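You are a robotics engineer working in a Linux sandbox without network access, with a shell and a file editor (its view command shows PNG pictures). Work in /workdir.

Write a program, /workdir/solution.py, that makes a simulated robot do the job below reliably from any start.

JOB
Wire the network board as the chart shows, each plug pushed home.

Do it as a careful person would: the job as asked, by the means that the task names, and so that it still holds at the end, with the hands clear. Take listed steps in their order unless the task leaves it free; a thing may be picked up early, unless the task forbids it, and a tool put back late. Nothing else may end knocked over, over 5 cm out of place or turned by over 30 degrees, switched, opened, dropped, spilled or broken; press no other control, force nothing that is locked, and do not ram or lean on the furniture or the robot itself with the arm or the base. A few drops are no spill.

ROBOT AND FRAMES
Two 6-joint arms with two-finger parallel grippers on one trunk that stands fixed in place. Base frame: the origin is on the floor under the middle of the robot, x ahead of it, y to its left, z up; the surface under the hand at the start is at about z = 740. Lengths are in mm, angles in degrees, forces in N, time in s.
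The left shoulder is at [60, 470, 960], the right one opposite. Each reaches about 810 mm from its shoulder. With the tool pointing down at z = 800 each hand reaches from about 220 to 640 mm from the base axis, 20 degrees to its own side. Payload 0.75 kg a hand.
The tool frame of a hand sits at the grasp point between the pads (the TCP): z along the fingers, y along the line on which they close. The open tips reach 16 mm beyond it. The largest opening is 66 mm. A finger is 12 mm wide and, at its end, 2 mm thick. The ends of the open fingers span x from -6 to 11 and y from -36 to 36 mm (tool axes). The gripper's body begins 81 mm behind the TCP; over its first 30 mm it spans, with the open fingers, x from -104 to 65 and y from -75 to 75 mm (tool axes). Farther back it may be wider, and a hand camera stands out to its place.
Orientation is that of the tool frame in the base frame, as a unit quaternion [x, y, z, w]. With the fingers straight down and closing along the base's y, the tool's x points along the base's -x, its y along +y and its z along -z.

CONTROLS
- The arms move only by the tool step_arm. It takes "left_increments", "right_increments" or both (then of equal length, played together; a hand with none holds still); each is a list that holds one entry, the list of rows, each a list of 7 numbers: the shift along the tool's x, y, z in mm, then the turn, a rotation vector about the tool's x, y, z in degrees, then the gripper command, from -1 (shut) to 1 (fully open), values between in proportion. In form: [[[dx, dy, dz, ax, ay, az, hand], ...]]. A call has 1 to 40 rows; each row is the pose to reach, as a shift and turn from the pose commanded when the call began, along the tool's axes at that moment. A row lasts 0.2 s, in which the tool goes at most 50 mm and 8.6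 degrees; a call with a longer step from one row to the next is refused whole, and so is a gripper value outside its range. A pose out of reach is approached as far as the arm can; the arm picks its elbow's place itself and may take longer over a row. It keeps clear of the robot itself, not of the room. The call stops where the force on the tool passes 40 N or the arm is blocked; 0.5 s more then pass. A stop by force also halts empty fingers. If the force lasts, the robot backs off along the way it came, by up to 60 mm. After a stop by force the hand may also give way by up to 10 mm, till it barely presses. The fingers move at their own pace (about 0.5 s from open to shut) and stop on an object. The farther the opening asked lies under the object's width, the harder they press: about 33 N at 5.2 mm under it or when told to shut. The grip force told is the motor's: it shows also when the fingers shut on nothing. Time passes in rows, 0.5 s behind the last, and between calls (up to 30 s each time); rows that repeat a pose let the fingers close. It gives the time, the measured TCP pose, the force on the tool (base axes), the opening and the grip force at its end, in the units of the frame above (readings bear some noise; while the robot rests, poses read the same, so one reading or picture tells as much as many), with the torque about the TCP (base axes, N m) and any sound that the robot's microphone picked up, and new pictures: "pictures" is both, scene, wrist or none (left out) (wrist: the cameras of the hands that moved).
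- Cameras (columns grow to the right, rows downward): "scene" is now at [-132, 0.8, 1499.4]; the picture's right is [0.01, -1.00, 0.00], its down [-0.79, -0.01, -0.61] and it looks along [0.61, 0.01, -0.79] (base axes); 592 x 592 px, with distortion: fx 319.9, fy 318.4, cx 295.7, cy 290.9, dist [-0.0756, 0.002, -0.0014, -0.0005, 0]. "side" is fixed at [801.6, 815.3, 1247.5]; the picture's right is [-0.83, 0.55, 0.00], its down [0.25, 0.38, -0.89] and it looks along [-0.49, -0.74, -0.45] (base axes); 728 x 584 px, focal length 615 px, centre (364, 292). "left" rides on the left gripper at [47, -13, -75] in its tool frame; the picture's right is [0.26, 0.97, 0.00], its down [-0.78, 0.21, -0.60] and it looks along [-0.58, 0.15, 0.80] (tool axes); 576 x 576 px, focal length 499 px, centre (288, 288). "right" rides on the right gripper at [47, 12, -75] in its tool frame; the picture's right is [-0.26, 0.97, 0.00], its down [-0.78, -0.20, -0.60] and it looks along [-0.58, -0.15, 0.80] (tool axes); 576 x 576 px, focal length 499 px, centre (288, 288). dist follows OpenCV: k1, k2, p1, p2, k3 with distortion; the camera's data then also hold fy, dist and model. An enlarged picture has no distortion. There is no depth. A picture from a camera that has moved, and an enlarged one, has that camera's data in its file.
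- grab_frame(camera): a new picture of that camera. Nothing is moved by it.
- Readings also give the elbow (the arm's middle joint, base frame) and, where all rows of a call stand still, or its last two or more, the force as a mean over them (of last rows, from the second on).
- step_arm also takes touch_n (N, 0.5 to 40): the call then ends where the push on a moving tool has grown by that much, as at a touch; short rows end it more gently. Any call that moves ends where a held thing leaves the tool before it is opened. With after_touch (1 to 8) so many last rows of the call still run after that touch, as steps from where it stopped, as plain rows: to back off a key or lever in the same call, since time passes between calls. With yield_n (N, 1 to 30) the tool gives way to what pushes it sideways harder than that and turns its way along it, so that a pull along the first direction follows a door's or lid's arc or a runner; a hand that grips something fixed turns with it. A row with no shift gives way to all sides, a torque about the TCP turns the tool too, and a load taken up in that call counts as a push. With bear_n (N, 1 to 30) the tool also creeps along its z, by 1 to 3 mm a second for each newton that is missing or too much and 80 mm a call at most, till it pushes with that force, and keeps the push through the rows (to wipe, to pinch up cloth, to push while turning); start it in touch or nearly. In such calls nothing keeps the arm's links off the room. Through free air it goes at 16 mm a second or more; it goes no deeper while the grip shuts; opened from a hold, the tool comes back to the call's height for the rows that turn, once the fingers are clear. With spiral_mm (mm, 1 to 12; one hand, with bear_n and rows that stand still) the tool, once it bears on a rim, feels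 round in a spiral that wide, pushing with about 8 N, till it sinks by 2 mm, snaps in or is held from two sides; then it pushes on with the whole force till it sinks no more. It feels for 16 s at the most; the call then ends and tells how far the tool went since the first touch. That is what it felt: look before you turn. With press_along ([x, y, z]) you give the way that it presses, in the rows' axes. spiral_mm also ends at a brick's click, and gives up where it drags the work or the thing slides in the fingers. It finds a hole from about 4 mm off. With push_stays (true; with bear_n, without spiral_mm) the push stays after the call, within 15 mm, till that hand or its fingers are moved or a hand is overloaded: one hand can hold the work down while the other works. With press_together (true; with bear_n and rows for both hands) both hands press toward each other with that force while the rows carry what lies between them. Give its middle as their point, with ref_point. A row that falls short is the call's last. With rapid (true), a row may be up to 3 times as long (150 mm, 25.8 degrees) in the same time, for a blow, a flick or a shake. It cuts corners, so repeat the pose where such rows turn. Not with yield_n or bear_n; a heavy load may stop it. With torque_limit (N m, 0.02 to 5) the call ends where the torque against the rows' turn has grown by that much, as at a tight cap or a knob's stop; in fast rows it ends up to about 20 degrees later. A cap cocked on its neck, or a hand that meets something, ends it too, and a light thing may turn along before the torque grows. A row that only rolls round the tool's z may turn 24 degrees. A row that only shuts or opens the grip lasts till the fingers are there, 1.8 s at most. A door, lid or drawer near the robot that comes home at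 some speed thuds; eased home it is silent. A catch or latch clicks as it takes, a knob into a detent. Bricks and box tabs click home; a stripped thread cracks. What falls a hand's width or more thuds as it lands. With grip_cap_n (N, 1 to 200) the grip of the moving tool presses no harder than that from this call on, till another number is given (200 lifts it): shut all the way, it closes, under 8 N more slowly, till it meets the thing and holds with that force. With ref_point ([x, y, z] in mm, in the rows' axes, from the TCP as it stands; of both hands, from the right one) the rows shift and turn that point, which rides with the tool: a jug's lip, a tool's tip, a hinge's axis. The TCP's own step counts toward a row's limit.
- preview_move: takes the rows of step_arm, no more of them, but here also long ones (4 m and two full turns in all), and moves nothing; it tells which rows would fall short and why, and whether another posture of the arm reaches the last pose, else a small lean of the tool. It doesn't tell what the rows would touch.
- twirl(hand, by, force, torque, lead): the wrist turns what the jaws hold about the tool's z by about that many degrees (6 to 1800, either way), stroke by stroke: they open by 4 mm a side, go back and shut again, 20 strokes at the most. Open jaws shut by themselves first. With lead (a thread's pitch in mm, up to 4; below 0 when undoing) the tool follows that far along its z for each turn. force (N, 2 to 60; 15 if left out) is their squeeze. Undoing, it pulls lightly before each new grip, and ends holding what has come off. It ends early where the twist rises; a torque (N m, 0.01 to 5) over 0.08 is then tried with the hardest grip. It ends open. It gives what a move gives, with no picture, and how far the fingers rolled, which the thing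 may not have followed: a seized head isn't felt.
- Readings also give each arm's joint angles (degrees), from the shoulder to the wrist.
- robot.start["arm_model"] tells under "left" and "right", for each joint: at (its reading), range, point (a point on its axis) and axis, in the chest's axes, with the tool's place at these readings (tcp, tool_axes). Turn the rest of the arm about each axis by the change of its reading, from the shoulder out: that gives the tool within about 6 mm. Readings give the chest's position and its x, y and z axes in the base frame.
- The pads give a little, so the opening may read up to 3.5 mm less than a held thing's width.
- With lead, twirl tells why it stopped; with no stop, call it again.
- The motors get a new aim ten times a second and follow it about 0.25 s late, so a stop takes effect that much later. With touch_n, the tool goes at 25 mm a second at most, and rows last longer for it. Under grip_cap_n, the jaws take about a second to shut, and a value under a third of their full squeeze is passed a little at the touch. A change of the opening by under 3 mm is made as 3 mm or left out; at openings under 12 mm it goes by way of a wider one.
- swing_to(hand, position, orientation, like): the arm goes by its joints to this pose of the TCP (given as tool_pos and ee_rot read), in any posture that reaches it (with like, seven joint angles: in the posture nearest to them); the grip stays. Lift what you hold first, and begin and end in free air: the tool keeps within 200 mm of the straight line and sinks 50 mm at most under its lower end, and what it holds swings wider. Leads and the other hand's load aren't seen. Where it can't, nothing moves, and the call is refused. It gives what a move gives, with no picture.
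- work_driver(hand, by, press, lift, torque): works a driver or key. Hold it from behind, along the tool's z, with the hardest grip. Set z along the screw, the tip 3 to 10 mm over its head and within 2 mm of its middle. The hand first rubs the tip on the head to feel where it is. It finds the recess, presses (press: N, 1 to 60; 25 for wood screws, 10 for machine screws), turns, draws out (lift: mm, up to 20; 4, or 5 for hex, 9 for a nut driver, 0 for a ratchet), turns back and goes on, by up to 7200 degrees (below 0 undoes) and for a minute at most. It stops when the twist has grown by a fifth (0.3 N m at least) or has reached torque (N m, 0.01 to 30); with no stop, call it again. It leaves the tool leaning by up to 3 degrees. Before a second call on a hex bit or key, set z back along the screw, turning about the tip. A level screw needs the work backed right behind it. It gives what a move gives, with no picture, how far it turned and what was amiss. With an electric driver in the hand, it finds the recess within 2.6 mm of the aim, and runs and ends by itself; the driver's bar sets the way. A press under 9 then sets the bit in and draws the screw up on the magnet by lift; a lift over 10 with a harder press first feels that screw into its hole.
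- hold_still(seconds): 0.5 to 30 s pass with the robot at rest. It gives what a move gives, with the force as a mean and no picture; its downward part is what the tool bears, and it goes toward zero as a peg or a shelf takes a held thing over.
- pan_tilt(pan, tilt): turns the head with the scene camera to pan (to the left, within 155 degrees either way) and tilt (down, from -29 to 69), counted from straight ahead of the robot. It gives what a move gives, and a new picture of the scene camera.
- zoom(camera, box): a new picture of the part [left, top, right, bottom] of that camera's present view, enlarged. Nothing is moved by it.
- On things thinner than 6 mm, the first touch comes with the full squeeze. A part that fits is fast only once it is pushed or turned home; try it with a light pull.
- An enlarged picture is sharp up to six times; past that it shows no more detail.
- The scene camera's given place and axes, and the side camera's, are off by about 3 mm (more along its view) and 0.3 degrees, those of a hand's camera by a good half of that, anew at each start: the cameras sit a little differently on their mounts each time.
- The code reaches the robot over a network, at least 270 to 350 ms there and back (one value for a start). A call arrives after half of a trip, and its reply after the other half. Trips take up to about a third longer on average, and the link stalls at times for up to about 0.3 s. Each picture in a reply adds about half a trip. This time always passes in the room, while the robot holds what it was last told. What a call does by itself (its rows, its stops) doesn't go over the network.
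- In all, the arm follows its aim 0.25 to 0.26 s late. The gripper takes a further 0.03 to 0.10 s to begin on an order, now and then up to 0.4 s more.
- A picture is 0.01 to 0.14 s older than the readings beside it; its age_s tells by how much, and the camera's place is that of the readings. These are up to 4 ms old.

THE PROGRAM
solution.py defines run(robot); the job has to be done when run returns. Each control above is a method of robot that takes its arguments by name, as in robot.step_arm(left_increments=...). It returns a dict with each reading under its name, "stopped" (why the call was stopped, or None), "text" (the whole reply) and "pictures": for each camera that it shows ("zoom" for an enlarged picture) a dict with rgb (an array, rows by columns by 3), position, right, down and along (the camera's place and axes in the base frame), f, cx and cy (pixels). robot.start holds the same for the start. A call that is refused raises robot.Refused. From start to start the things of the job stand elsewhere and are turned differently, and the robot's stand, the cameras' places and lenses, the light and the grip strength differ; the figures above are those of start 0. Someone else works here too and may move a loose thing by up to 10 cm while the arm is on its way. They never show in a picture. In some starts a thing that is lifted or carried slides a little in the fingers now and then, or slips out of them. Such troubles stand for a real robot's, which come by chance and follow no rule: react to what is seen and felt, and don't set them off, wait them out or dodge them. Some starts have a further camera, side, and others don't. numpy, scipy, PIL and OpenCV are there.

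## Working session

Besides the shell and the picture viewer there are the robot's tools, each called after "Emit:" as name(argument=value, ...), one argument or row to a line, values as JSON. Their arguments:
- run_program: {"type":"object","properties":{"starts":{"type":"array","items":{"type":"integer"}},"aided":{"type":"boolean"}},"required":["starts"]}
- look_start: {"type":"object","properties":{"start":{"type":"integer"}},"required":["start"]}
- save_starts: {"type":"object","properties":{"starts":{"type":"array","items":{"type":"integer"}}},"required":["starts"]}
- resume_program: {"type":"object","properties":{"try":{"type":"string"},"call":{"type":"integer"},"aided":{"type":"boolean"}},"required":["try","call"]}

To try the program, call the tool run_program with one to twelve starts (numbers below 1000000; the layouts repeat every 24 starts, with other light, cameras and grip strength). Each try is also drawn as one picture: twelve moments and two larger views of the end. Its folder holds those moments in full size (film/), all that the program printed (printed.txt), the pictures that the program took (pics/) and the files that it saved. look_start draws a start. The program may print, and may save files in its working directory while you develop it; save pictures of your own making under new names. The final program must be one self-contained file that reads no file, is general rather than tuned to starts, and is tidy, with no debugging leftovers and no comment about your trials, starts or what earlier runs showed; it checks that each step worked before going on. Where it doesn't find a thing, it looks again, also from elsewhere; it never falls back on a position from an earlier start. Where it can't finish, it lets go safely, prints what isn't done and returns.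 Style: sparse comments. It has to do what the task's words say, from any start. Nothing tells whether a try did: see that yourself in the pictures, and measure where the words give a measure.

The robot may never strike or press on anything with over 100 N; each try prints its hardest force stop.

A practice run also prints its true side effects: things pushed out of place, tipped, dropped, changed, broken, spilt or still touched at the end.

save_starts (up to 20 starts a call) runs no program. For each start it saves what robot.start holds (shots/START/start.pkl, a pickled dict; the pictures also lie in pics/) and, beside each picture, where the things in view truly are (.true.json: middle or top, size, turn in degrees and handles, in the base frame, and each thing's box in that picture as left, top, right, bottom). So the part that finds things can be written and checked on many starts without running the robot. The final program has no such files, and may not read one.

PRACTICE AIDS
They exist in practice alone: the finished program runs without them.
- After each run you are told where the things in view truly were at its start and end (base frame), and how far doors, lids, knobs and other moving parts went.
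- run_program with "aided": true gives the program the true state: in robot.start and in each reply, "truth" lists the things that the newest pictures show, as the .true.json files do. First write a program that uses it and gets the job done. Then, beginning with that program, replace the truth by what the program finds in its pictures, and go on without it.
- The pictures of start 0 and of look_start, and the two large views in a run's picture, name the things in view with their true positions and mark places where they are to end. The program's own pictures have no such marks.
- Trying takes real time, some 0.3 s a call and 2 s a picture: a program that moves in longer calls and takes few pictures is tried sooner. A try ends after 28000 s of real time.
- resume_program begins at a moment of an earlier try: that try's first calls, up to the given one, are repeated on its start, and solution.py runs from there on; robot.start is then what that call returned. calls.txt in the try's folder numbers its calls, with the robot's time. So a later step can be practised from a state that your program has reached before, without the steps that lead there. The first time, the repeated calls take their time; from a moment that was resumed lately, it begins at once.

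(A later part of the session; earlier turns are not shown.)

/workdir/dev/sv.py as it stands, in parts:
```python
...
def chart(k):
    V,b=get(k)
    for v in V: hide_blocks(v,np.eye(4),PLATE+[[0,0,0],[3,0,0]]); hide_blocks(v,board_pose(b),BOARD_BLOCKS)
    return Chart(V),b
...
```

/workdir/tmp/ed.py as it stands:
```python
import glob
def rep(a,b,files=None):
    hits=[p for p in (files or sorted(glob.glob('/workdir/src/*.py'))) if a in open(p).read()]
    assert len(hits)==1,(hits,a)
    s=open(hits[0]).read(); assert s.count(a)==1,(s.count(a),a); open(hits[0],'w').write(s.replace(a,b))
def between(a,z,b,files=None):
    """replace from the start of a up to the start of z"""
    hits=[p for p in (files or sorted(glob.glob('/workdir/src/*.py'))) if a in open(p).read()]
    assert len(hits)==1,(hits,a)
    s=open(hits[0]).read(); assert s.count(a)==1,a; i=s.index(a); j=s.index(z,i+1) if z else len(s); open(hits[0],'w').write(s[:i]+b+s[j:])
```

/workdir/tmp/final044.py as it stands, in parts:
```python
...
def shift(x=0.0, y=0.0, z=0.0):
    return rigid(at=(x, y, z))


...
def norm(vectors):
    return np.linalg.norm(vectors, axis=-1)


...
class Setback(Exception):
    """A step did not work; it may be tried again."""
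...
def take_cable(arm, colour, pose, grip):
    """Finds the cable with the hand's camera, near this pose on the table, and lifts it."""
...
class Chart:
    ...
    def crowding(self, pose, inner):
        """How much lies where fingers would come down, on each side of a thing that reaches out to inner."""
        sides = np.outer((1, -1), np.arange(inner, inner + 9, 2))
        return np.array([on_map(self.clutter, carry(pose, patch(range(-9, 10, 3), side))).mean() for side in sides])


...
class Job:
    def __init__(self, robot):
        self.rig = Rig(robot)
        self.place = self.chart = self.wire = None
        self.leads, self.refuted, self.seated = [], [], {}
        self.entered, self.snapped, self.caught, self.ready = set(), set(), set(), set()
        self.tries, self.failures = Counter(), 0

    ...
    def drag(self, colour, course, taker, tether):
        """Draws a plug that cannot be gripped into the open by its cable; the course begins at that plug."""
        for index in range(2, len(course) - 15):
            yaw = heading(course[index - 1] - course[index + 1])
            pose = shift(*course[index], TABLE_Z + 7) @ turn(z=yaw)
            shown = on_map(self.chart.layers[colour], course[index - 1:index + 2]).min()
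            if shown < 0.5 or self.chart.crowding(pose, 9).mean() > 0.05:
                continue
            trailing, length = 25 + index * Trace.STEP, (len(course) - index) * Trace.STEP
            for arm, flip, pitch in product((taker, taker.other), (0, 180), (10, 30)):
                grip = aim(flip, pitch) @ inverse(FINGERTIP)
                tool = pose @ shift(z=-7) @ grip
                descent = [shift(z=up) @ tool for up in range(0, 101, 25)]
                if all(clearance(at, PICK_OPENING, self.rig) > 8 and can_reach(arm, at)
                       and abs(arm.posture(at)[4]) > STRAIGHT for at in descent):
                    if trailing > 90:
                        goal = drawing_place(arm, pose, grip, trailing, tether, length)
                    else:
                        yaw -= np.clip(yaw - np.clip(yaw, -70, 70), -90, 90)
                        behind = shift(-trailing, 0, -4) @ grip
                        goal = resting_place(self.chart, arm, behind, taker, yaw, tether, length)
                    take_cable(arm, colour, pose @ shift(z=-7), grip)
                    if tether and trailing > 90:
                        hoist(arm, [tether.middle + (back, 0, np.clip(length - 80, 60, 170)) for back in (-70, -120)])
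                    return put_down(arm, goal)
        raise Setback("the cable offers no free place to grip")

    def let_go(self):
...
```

View /workdir/runs/045_start301/film.png

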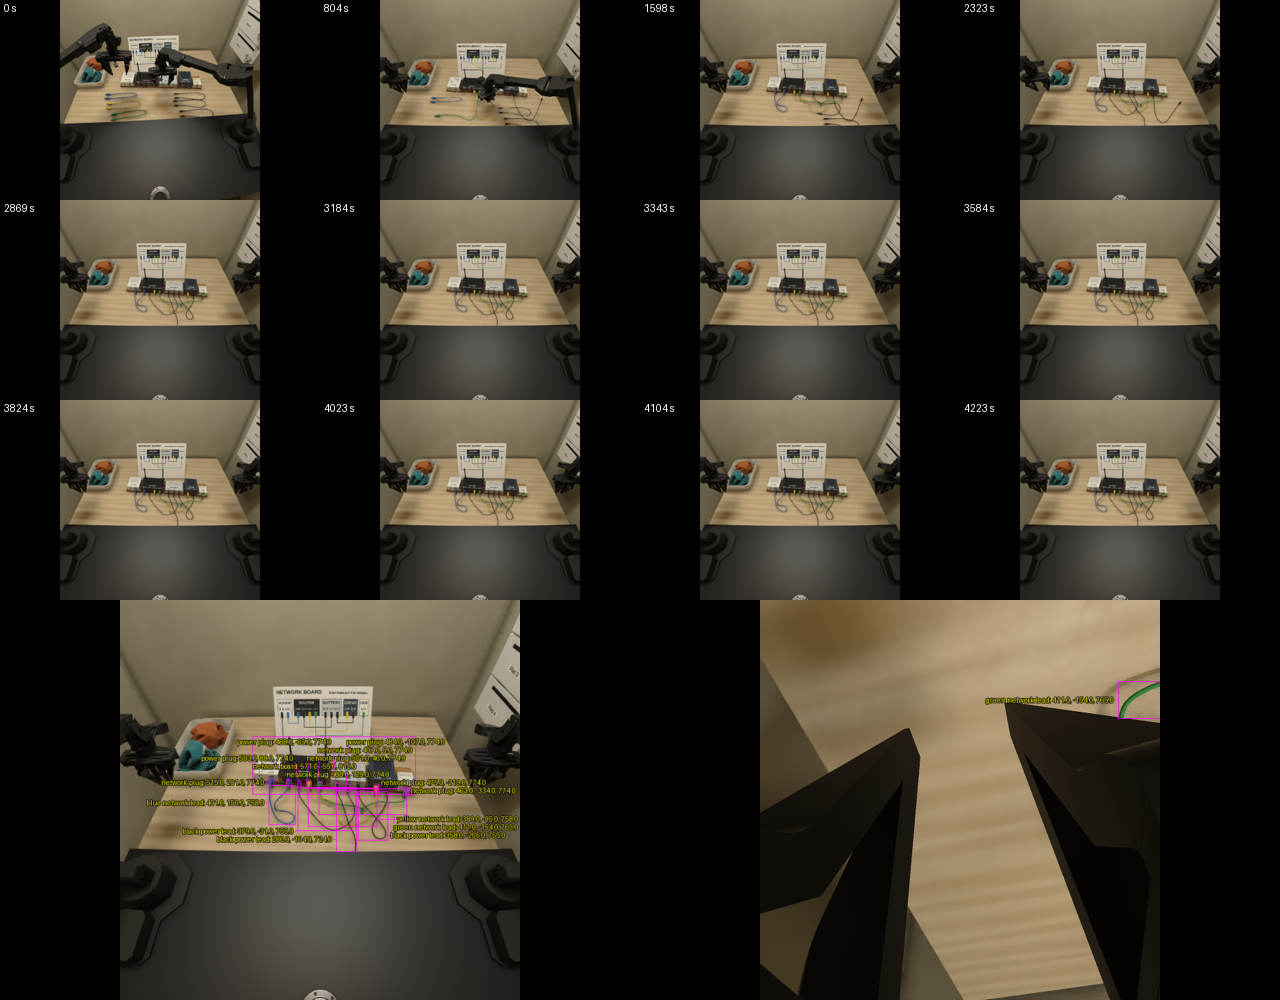

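View /workdir/tmp/m.png

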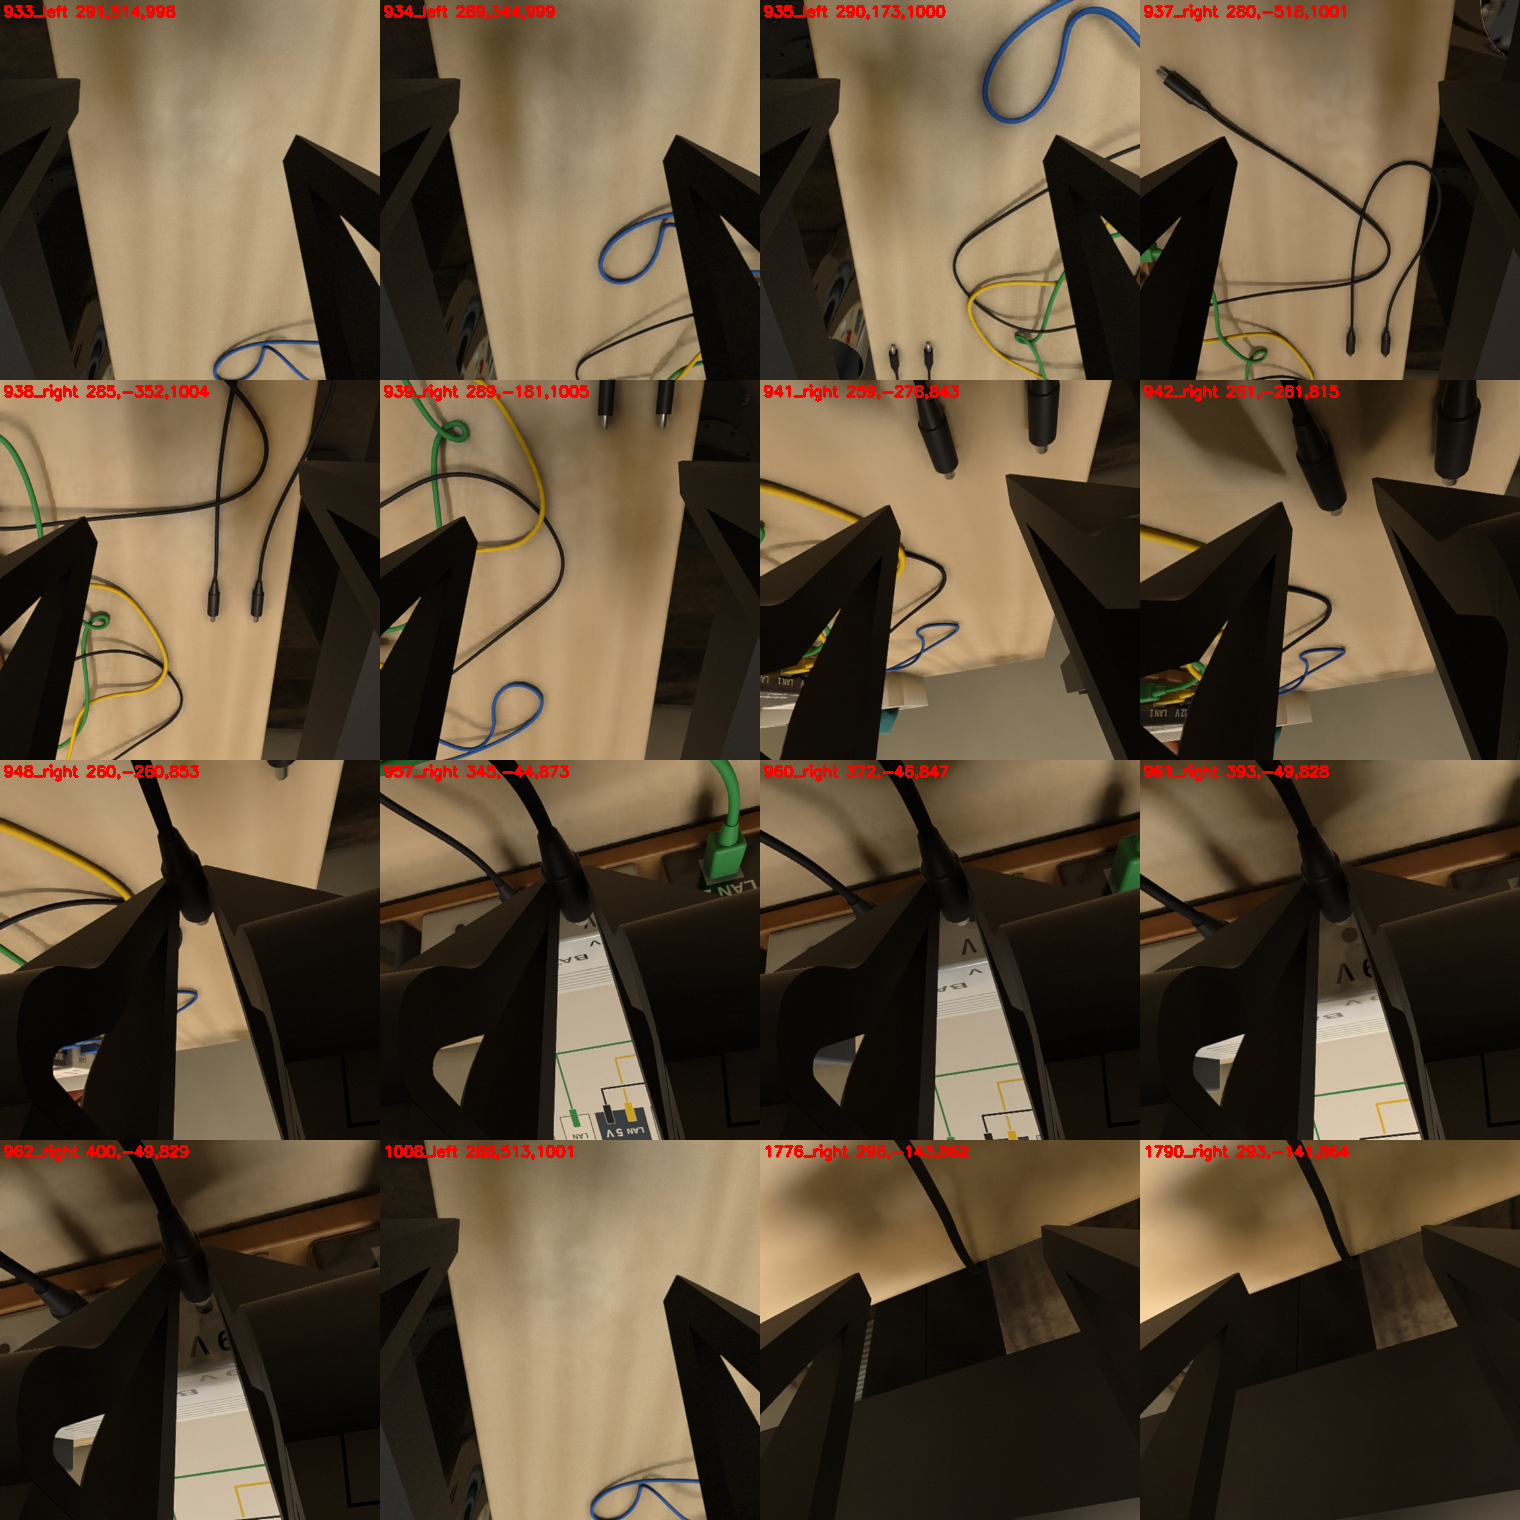

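```bash
cd /workdir && cat > tmp/p35.py <<'EOF'
from ed import *
rep("self.leads, self.refuted, self.seated = [], [], {}","self.leads, self.refuted, self.missed, self.seated = [], [], [], {}")
rep('''        """Draws a plug that cannot be gripped into the open by its cable; the course begins at that plug."""
''','''        """Draws a plug that cannot be gripped into the open by its cable; the course begins at that plug.
        Where the fingers have missed the cable, the next try is farther along it."""
''')
rep('''            if shown < 0.5 or self.chart.crowding(pose, 9).mean() > 0.05:
''','''            tried = any(norm(course[index] - spot) < 22 for spot in self.missed)
            if tried or shown < 0.5 or self.chart.crowding(pose, 9).mean() > 0.05:
''')
rep('''                    take_cable(arm, colour, pose @ shift(z=-7), grip)
''','''                    self.missed.append(course[index])
                    take_cable(arm, colour, pose @ shift(z=-7), grip)
                    self.missed.clear()
''')
rep('''        raise Setback("the cable offers no free place to grip")
''','''        self.missed.clear()
        raise Setback("the cable offers no free place to grip")
''')
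EOF
PYTHONPATH=tmp python tmp/p35.py; cat mkat.sh build.sh; ls dev; ls -t runs | head -40 | tr '\n' ' '; tail -30 runs/042*/solution.py; sed -n '985,1060p' runs/045_start301/calls.txt | tr '\n' ';'
```

```text
#!/bin/bash
# mkat.sh RUN CALL extra.py : solution.py whose job stands at that call (state of the last survey, commands of that call)
cd /workdir; PYTHONPATH=$PYTHONPATH:tmp python - "$@" <<'P'
import sys,pickle
from cm import *
R,n='runs/'+sys.argv[1],int(sys.argv[2])
d=[d for k,t,d in pickle.load(open(R+'/notes.pkl','rb')) if t=='job' and k<=n][-1]
C=cmds(R); d['cmd']=[C[n][3][s] for s in('left','right')]
d['grip']=[[C[k][1][s+'_increments'][0][-1][6] for k in sorted(C) if k<=n and s+'_increments' in C[k][1]][-1] for s in('left','right')]
open('tmp/resdata.py','w').write('\nRES = %r\n'%pickle.dumps(d))
P
./build.sh tmp/resdata.py dev/res.py "${@:3}"
#!/bin/bash
# build.sh [extra dev files]: src + extras + recorder
cd /workdir; cat src/*.py "$@" dev/rec.py > solution.py; python -c "import solution"
base0.py
cal1.py
cal2.py
cal3.py
cal4.py
cal5.py
e1.py
e10.py
e2.py
e3.py
e3m.py
e4.py
e5.py
e6.py
e7.py
e8.py
e9.py
lag.py
lib.py
plug1.py
plug2.py
pushres.py
rec.py
res.py
rs.py
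short.py
show.py
sv.py
u.py
x1.py
x2.py
x3.py
x4.py
045_start301 045_start293 045_start311 045_start294 045_start290 045_start296 045_start307 045_start309 045_start297 045_start304 045_start302 045_start308 044_start299 044_start306 044_start300 044_start298 044_start291 044_start310 044_start295 044_start303 044_start289 044_start288 044_start305 044_start292 043_start276 043_start265 043_start271 043_start275 043_start282 043_start267 043_start274 043_start279 043_start281 043_start264 043_start286 043_start268 042_start278 041_start278 040_start278 039_start269             s.n += 1
            r = f(**kw)
            s.keep(name, kw, r)
            for l in r['text'].split('\n'):
                if 'time_s' in r and not l.startswith(('time_s', 'left_', 'right_', 'chest', 'head pan', 'left joints allow', 'right joints allow', 'stops so far')): log('  >>', l)
            return r
        return g
def log(*a):
    print(f'[{REC.n} {REC.t:.0f}s]', *[round(float(x), 2) if isinstance(x, (float, np.floating)) else x for x in a], file=LOGF, flush=True)
def ypr(P): return np.r_[P[:3, 3], Rotation.from_matrix(P[:3, :3]).as_euler('ZYX', degrees=True)].round(1)
def note(tag, **kw):
    REC.notes.append((REC.n, tag, kw))
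_main = globals().get('main') or run
def run(robot):
    global REC, LOGF
    REC = Rec(robot); LOGF = open('log.txt', 'w'); t = time.time()
    try: _main(REC)
    except Exception: log(traceback.format_exc()); print(traceback.format_exc()[-600:])
    finally:
        pickle.dump(REC.log, open('log.pkl', 'wb')); pickle.dump(REC.notes, open('notes.pkl', 'wb')); log('real', time.time() - t, 'cpu', time.process_time())
def paint(C, leads, k=.6):
    im = np.ascontiguousarray((C.colours[:, :, ::-1] * 190 * (.6 + .4 * C.seen[..., None])).clip(0, 255).astype(np.uint8)); px = lambda p: np.int32(np.rint((np.asarray(p)[..., :2] - MAP_CORNER)[..., ::-1]))
    for l, c in zip(leads[::-1], [(0, 0, 255), (255, 255, 0), (255, 0, 255)] * 2):
        for q in px(l[0].cable)[::2]: cv2.circle(im, q.tolist(), 2, c, -1)
        for p in l: cv2.arrowedLine(im, px(carry(p.pose, (10, 0, 0))).tolist(), px(carry(p.pose, (35, 0, 0))).tolist(), c, 2, tipLength=.4)
    return cv2.resize(im[50:500, 110:1150][::-1, ::-1], None, fx=k, fy=k, interpolation=cv2.INTER_AREA)
def debug_survey(job):
    cv2.imwrite('sv%04d.jpg' % REC.n, paint(job.chart, job.leads, 1))
    log('survey', sorted(job.seated), sorted(job.snapped ^ set(job.seated)), ' | '.join('%s c%.0f ' % (l[0].colour[:3], l[0].cost) + ' '.join('%d,%d,%d' % (*p.middle[:2], p.yaw) if p.socket is None else '#%d' % p.socket for p in l) for l in job.leads))
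    r = job.rig; note('job', state=r.state.copy(), cover=r.cover.copy(), mounts=[a.mount for a in r.arms], cmd=[a.command for a in r.arms], grip=[a.grip for a in r.arms], snapped=set(job.snapped), entered=set(job.entered), place=job.place, wire=job.wire)
985 2121.6 s step_arm;986 2123.1 s step_arm;987 2124.7 s step_arm;988 2126.2 s step_arm;989 2127.7 s step_arm;990 2129.6 s step_arm;991 2130.8 s step_arm;992 2132.2 s pan_tilt;993 2132.7 s zoom;994 2133.3 s zoom;995 2133.8 s zoom;996 2134.4 s zoom;997 2140.5 s pan_tilt;998 2141.1 s zoom;999 2141.6 s zoom;1000 2142.2 s zoom;1001 2142.8 s zoom;1002 2151.1 s step_arm;1003 2154.5 s step_arm;1004 2157.7 s step_arm;1005 2163.6 s step_arm;1006 2168.9 s step_arm;1007 2172.4 s step_arm;1008 2175.7 s step_arm;1009 2181.6 s step_arm;1010 2185.1 s pan_tilt;1011 2185.7 s zoom;1012 2186.2 s zoom;1013 2186.8 s zoom;1014 2187.3 s zoom;1015 2195.6 s step_arm;1016 2199.0 s step_arm;1017 2202.2 s step_arm;1018 2208.1 s step_arm;1019 2213.4 s step_arm;1020 2216.8 s step_arm;1021 2220.1 s step_arm;1022 2226.0 s step_arm;1023 2229.3 s pan_tilt;1024 2229.8 s zoom;1025 2230.4 s zoom;1026 2230.9 s zoom;1027 2231.4 s zoom;1028 2236.6 s pan_tilt;1029 2237.1 s zoom;1030 2237.6 s zoom;1031 2238.1 s zoom;1032 2238.7 s zoom;1033 2246.6 s step_arm;1034 2250.0 s step_arm;1035 2253.3 s step_arm;1036 2259.3 s step_arm;1037 2264.5 s step_arm;1038 2268.0 s step_arm;1039 2271.3 s step_arm;1040 2277.2 s step_arm;1041 2280.3 s pan_tilt;1042 2280.9 s zoom;1043 2281.4 s zoom;1044 2281.9 s zoom;1045 2282.5 s zoom;1046 2295.4 s step_arm;1047 2297.6 s step_arm;1048 2300.0 s step_arm;1049 2302.9 s step_arm;1050 2304.8 s step_arm;1051 2306.8 s step_arm;1052 2308.6 s step_arm;1053 2311.0 s step_arm;1054 2319.9 s step_arm;1055 2321.4 s step_arm;1056 2322.7 s pan_tilt;1057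 2323.3 s zoom;1058 2323.8 s zoom;1059 2324.4 s zoom;1060 2324.9 s zoom;
```

```bash
cd /workdir && cat dev/res.py; head -30 dev/rec.py
```

```text
def main(robot):
    d = [d for n, tag, d in pickle.load(open('/workdir/runs/%s/notes.pkl' % RES[0], 'rb')) if tag == 'job' and n == RES[1]][0] if isinstance(RES, tuple) else pickle.loads(RES)
    r = robot.hold_still(seconds=.5); robot.start = {**robot.start, **r, 'pictures': {s: robot.grab_frame(camera=s)['pictures'][s] for s in ('left', 'right')}}
    job = Job(robot); g = job.rig; g.state, g.cover = d['state'], d['cover']
    for a, m, c, gr in zip(g.arms, d['mounts'], d['cmd'], d['grip']): a.mount, a.command, a.grip = m, c, gr
    job.snapped, job.entered, job.place, job.wire, job.ready = d['snapped'], d.get('entered', set(d['snapped'])), d['place'], d['wire'], set(g.arms)
    if 'experiment' in globals(): return experiment(job)
    job.work(); job.let_go(); print(len(job.snapped & set(job.seated)), 'home')


import pickle, time, traceback
np.set_printoptions(suppress=True, linewidth=200, precision=2, legacy='1.25')
class Rec:
    def __init__(s, robot):
        s.r = robot; s.log = []; s.start = robot.start; s.Refused = robot.Refused; s.n = 0; s.truth = robot.start.get('truth'); s.notes = []
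        s.keep('start', {}, robot.start)
    def keep(s, name, kw, r):
        d = {k: v for k, v in r.items() if k != 'pictures'}
        d['pictures'] = {c: {k: v for k, v in p.items() if k != 'rgb'} for c, p in (r.get('pictures') or {}).items()}
        s.log.append((s.n, name, kw, d))
        if r.get('truth'): s.truth = r['truth']
        if 'time_s' in r: s.t = r['time_s']
    def __getattr__(s, name):
        f = getattr(s.r, name)
        def g(**kw):
            s.n += 1
            r = f(**kw)
            s.keep(name, kw, r)
            for l in r['text'].split('\n'):
                if 'time_s' in r and not l.startswith(('time_s', 'left_', 'right_', 'chest', 'head pan', 'left joints allow', 'right joints allow', 'stops so far')): log('  >>', l)
            return r
        return g
def log(*a):
    print(f'[{REC.n} {REC.t:.0f}s]', *[round(float(x), 2) if isinstance(x, (float, np.floating)) else x for x in a], file=LOGF, flush=True)
def ypr(P): return np.r_[P[:3, 3], Rotation.from_matrix(P[:3, :3]).as_euler('ZYX', degrees=True)].round(1)
def note(tag, **kw):
    REC.notes.append((REC.n, tag, kw))
_main = globals().get('main') or run
```

```bash
cd /workdir; cmp solution.py tmp/final044.py && echo same; wc -l solution.py; ls runs | tail -5
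```

```text
same
1997 solution.py
045_start304
045_start307
045_start308
045_start309
045_start311
```

```bash
cd /workdir; diff -r tmp/src044 src; cat dev/res.py; cat build.sh; cat mkfinal.sh; sed -n 1020,1035p runs/045_start301/calls.txt; cat runs/045_start301/printed.txt | tail -20
```

```text
diff -r tmp/src044/g_job.py src/g_job.py
86c86
<         self.leads, self.refuted, self.seated = [], [], {}
---
>         self.leads, self.refuted, self.missed, self.seated = [], [], [], {}
249c249,250
<         """Draws a plug that cannot be gripped into the open by its cable; the course begins at that plug."""
---
>         """Draws a plug that cannot be gripped into the open by its cable; the course begins at that plug.
>         Where the fingers have missed the cable, the next try is farther along it."""
254c255,256
<             if shown < 0.5 or self.chart.crowding(pose, 9).mean() > 0.05:
---
>             tried = any(norm(course[index] - spot) < 22 for spot in self.missed)
>             if tried or shown < 0.5 or self.chart.crowding(pose, 9).mean() > 0.05:
268a271
>                     self.missed.append(course[index])
269a273
>                     self.missed.clear()
272a277
>         self.missed.clear()


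def main(robot):
    d = [d for n, tag, d in pickle.load(open('/workdir/runs/%s/notes.pkl' % RES[0], 'rb')) if tag == 'job' and n == RES[1]][0] if isinstance(RES, tuple) else pickle.loads(RES)
    r = robot.hold_still(seconds=.5); robot.start = {**robot.start, **r, 'pictures': {s: robot.grab_frame(camera=s)['pictures'][s] for s in ('left', 'right')}}
    job = Job(robot); g = job.rig; g.state, g.cover = d['state'], d['cover']
    for a, m, c, gr in zip(g.arms, d['mounts'], d['cmd'], d['grip']): a.mount, a.command, a.grip = m, c, gr
    job.snapped, job.entered, job.place, job.wire, job.ready = d['snapped'], d.get('entered', set(d['snapped'])), d['place'], d['wire'], set(g.arms)
    if 'experiment' in globals(): return experiment(job)
    job.work(); job.let_go(); print(len(job.snapped & set(job.seated)), 'home')
#!/bin/bash
# build.sh [extra dev files]: src + extras + recorder
cd /workdir; cat src/*.py "$@" dev/rec.py > solution.py; python -c "import solution"
#!/bin/bash
cd /workdir; cat src/*.py | grep -v '#D$' > solution.py; python -c "import solution"
1020 2216.8 s step_arm
1021 2220.1 s step_arm
1022 2226.0 s step_arm
1023 2229.3 s pan_tilt
1024 2229.8 s zoom
1025 2230.4 s zoom
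1026 2230.9 s zoom
1027 2231.4 s zoom
1028 2236.6 s pan_tilt
1029 2237.1 s zoom
1030 2237.6 s zoom
1031 2238.1 s zoom
1032 2238.7 s zoom
1033 2246.6 s step_arm
1034 2250.0 s step_arm
1035 2253.3 s step_arm
trying again: the fingers missed the cable
trying again: the fingers missed the cable
trying again: the fingers missed the cable
trying again: the fingers missed the cable
trying again: the fingers missed the cable
trying again: the fingers missed the cable
trying again: the fingers missed the cable
trying again: the fingers missed the cable
trying again: the fingers missed the cable
trying again: the fingers missed the cable
trying again: the fingers missed the cable
trying again: the fingers missed the cable
trying again: the fingers missed the cable
trying again: the fingers missed the cable
trying again: the fingers missed the cable
trying again: the fingers missed the cable
trying again: the fingers missed the cable
trying again: the fingers missed the cable
not done: the black lead from modem 9 V to battery 9 V
11 of 12 plugs are home
```

```bash
cd /workdir; grep -n "^class \|^def \|    def " solution.py | sed -n 1,200p
```

```text
19:def rigid(axes=np.eye(3), at=(0, 0, 0)):
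25:def shift(x=0.0, y=0.0, z=0.0):
29:def turn(x=0.0, y=0.0, z=0.0):
33:def twist(six):
38:def untwist(pose):
42:def inverse(pose):
46:def carry(pose, points):
50:def norm(vectors):
54:def unit(vectors):
58:def wrap(angle):
62:def heading(direction):
66:def sample(image, pixels):
76:class View:
79:    def __init__(self, picture):
88:    def pixels(self, points):
93:    def project(self, points):
96:    def shows(self, pixels):
99:    def hide(self, outline):
104:class Edges:
108:    def __init__(self, rows):
113:    def only(self, keep):
116:    def seen(self, view, in_camera):
122:def edge_line(start, end, step, sign, weight, part=-1):
129:def find_edges(view, edges, in_camera, reach):
147:class Fit:
151:    def __init__(self, views, model, place, spread, start=None, reaches=(6, 4, 3, 2, 2), noise=1.0):
166:            def misses(x):
183:    def support(self, *parts):
188:    def merit(self):
192:def gradients(view, blur):
203:def slide(view, field, edges, in_camera, reach, step=2):
236:def board_edges():
266:def board_pose(place):
270:def socket_pose(board, socket):
274:def search(view, field, edges, in_camera, rolls, depths, reach):
288:def finger_outlines(opening):
292:def finger_edges(opening):
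297:def hide_fingers(view, tool, opening):
306:def ring(x, radius):
310:def oblong(x, half_y, half_z):
314:def rounded_box(length, half_y, half_z, radius):
323:class Shape:
326:    def __init__(self, nose, body, boot):
332:    def hulls(self, view, in_camera):
338:    def edges(self, view, in_camera):
372:class Setback(Exception):
376:class Snag(Setback):
380:class Missing(Setback):
384:def aim(yaw, pitch):
389:class Arm:
392:    def __init__(self, rig, side):
406:    def read(self, name):
410:    def reading(self):
414:    def holding(self):
418:    def other(self):
422:    def offsets(self):
426:    def joints(self):
430:    def pose(self):
433:    def chain(self, joints):
443:    def radial(self, pose):
447:    def spare(self, pose):
451:    def solve(self, pose, joints):
466:    def posture(self, pose):
475:    def path(self, start, goal, pace):
494:    def send(self, commands, look=False, rest=0, **options):
499:    def swing(self, joints):
512:    def follow(self, path, afresh=False, **options):
523:    def haul(self, path, **options):
540:    def glide(self, pose, pace=8.0, **options):
545:    def travel(self, *poses, **options):
561:    def draw(self, pose, **options):
566:    def rise(self, height):
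569:    def set_grip(self, opening):
575:    def jaws(self, opening, rest=3, **options):
579:    def view(self, picture):
585:    def find_mount(self):
599:class Rig:
602:    def __init__(self, robot):
609:    def call(self, control, **arguments):
621:    def play(self, commands, look=False, **options):
638:    def check(self):
646:    def board(self):
650:    def edges(self):
654:    def sight_board(self, arm, view, reach=0):
658:        def in_camera(change):
700:def hand_points(opening):
711:def gap_to(blocks, points):
716:def clearance(tool, opening, rig, plugs=True):
724:def hands_apart(tool, other):
728:def level(pose, shape):
733:def hold(shape, pitch, lean=0, depth=None):
741:def can_reach(arm, *tools):
745:def push_pose(arm, board, socket):
752:def push_pitches(arm, shape, socket):
758:def grips(arm, shape, pose, pitches):
774:def brace_pose(arm, socket, pusher):
789:def find_pushers(rig, socket):
805:def park(arm):
819:def shed(arm):
830:def feel_way(arm, tool, force=5):
839:def settle(arm, tool, within, tries=3):
846:def locate(views, shape, guess, reach, spread, rolls=(0,), yaws=(0,), tilts=(0,)):
851:        def place(x):
865:class Load:
868:    def __init__(self, arm, shape, pose):
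873:    def pose(self):
877:    def pitch(self):
881:    def upright(self):
886:    def rolls(self):
894:    def tool(self, pose):
897:    def offset(self, socket):
900:    def feel(self):
905:    def square(self):
911:    def check(self, view):
927:def unroll(pose, like):
933:def sight_plug(view, shape, guess, rolls):
944:def grasp(arm, shape, pose, pitch, lean, opening=PICK_OPENING, behind=0, depth=None):
946:    def over(back, up, ease=0):
980:def take_hold(arm, shape, pose):
987:def pick(arm, shape, *grip):
993:def lift(arm, height):
998:def foremost(rig):
1003:def hoist(arm, spots):
1011:def put_down(arm, tool):
1020:def take_cable(arm, colour, pose, grip):
1038:def lift_cable(arm):
1044:def regrip(load, pitch, way, ahead):
1096:class Press:
1099:    def __init__(self, arm, point):
1104:    def command(self, force, joints=None):
1109:def brace(arm, socket, pusher):
1121:def line_up(load, socket):
1149:def push_home(load, target, holder):
1155:    def press(rows):
1183:def insert(load, socket):
1200:def push_again(arm, shape, socket, pitch):
1210:def leave_socket(arm):
1224:def mirrored(side):
1233:def scene_views(rig, pan, tilt):
1244:def fit_board(views, edges, place):
1249:def find_board(views, board, *guesses):
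1270:def sticks_out(views, socket):
1278:def top_view(views):
1291:def ramp(values, low, high):
1295:def patch(xs, ys):
1299:def on_map(layer, points):
1303:def stroke(course, width):
1309:def hide_blocks(view, pose, blocks):
1316:class Chart:
1319:    def __init__(self, head_views, hand_views=()):
1340:    def covered(self, colour):
1345:    def apparent(self, point):
1349:    def true_pose(self, plug):
1354:    def crossings(self, plug, colour):
1360:    def meets(self, plug, colour):
1364:    def shows_cable(self, plug):
1370:    def crowding(self, pose, inner):
1376:class Plug:
1380:    def __init__(self, colour, pose, likeness=1.0, socket=None):
1386:    def middle(self):
1390:    def yaw(self):
1393:    def length_to(self, points):
1397:    def remoteness(self, other):
1405:def find_plugs(chart, colour, refuted):
1432:class Trace:
1436:    def __init__(self, chart, plug, ridge, length=1.2 * CABLE_LENGTH):
1454:    def origin(chart, plug):
1458:    def thin(states, cell):
1461:    def best(self, ending):
1472:    def arrival(self, states):
1476:def shared_steps(course, other):
1482:def best_choice(options, count, needed):
1495:def recall(plugs, earlier, count):
1512:def rate_leads(chart, plugs, ridge, known):
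1532:def find_leads(chart, colour, count, finished, seated, earlier, refuted, lenient=False):
1546:    def claim(course):
1595:def is_left_hand(plug, lead):
1602:def is_aside(plug):
1606:def opening_cost(plug, socket, lead, left, right):
1616:def resting_place(chart, arm, grip, taker, yaw, tether, length=CABLE_LENGTH, spots=MIDDLE):
1638:def drawing_place(arm, pose, grip, trailing, tether, length):
1652:def is_handy(arm, tool):
1656:class Job:
1657:    def __init__(self, robot):
1664:    def calibrate(self, arm):
1679:    def track_board(self, views):
1694:    def hand_views(self):
1706:    def survey(self, attempt=0):
1737:    def ends(self, wire):
1740:    def open_wires(self):
1743:    def take(self, plug, arm, pitch, lean):
1748:    def is_under(self, lead):
1751:    def wrapping_cost(self, plug, tether):
1761:    def free(self, plug, arm):
1774:    def plug_in(self, plug, socket, mate, arm, pitches, pitch, lean):
1786:    def push(self, socket, action):
1802:    def tow(self, plug, arm, pitch, lean, behind, taker, tether, spots):
1817:    def drag(self, colour, course, taker, tether):
1844:    def let_go(self):
1863:    def crowding_cost(self, plug):
```

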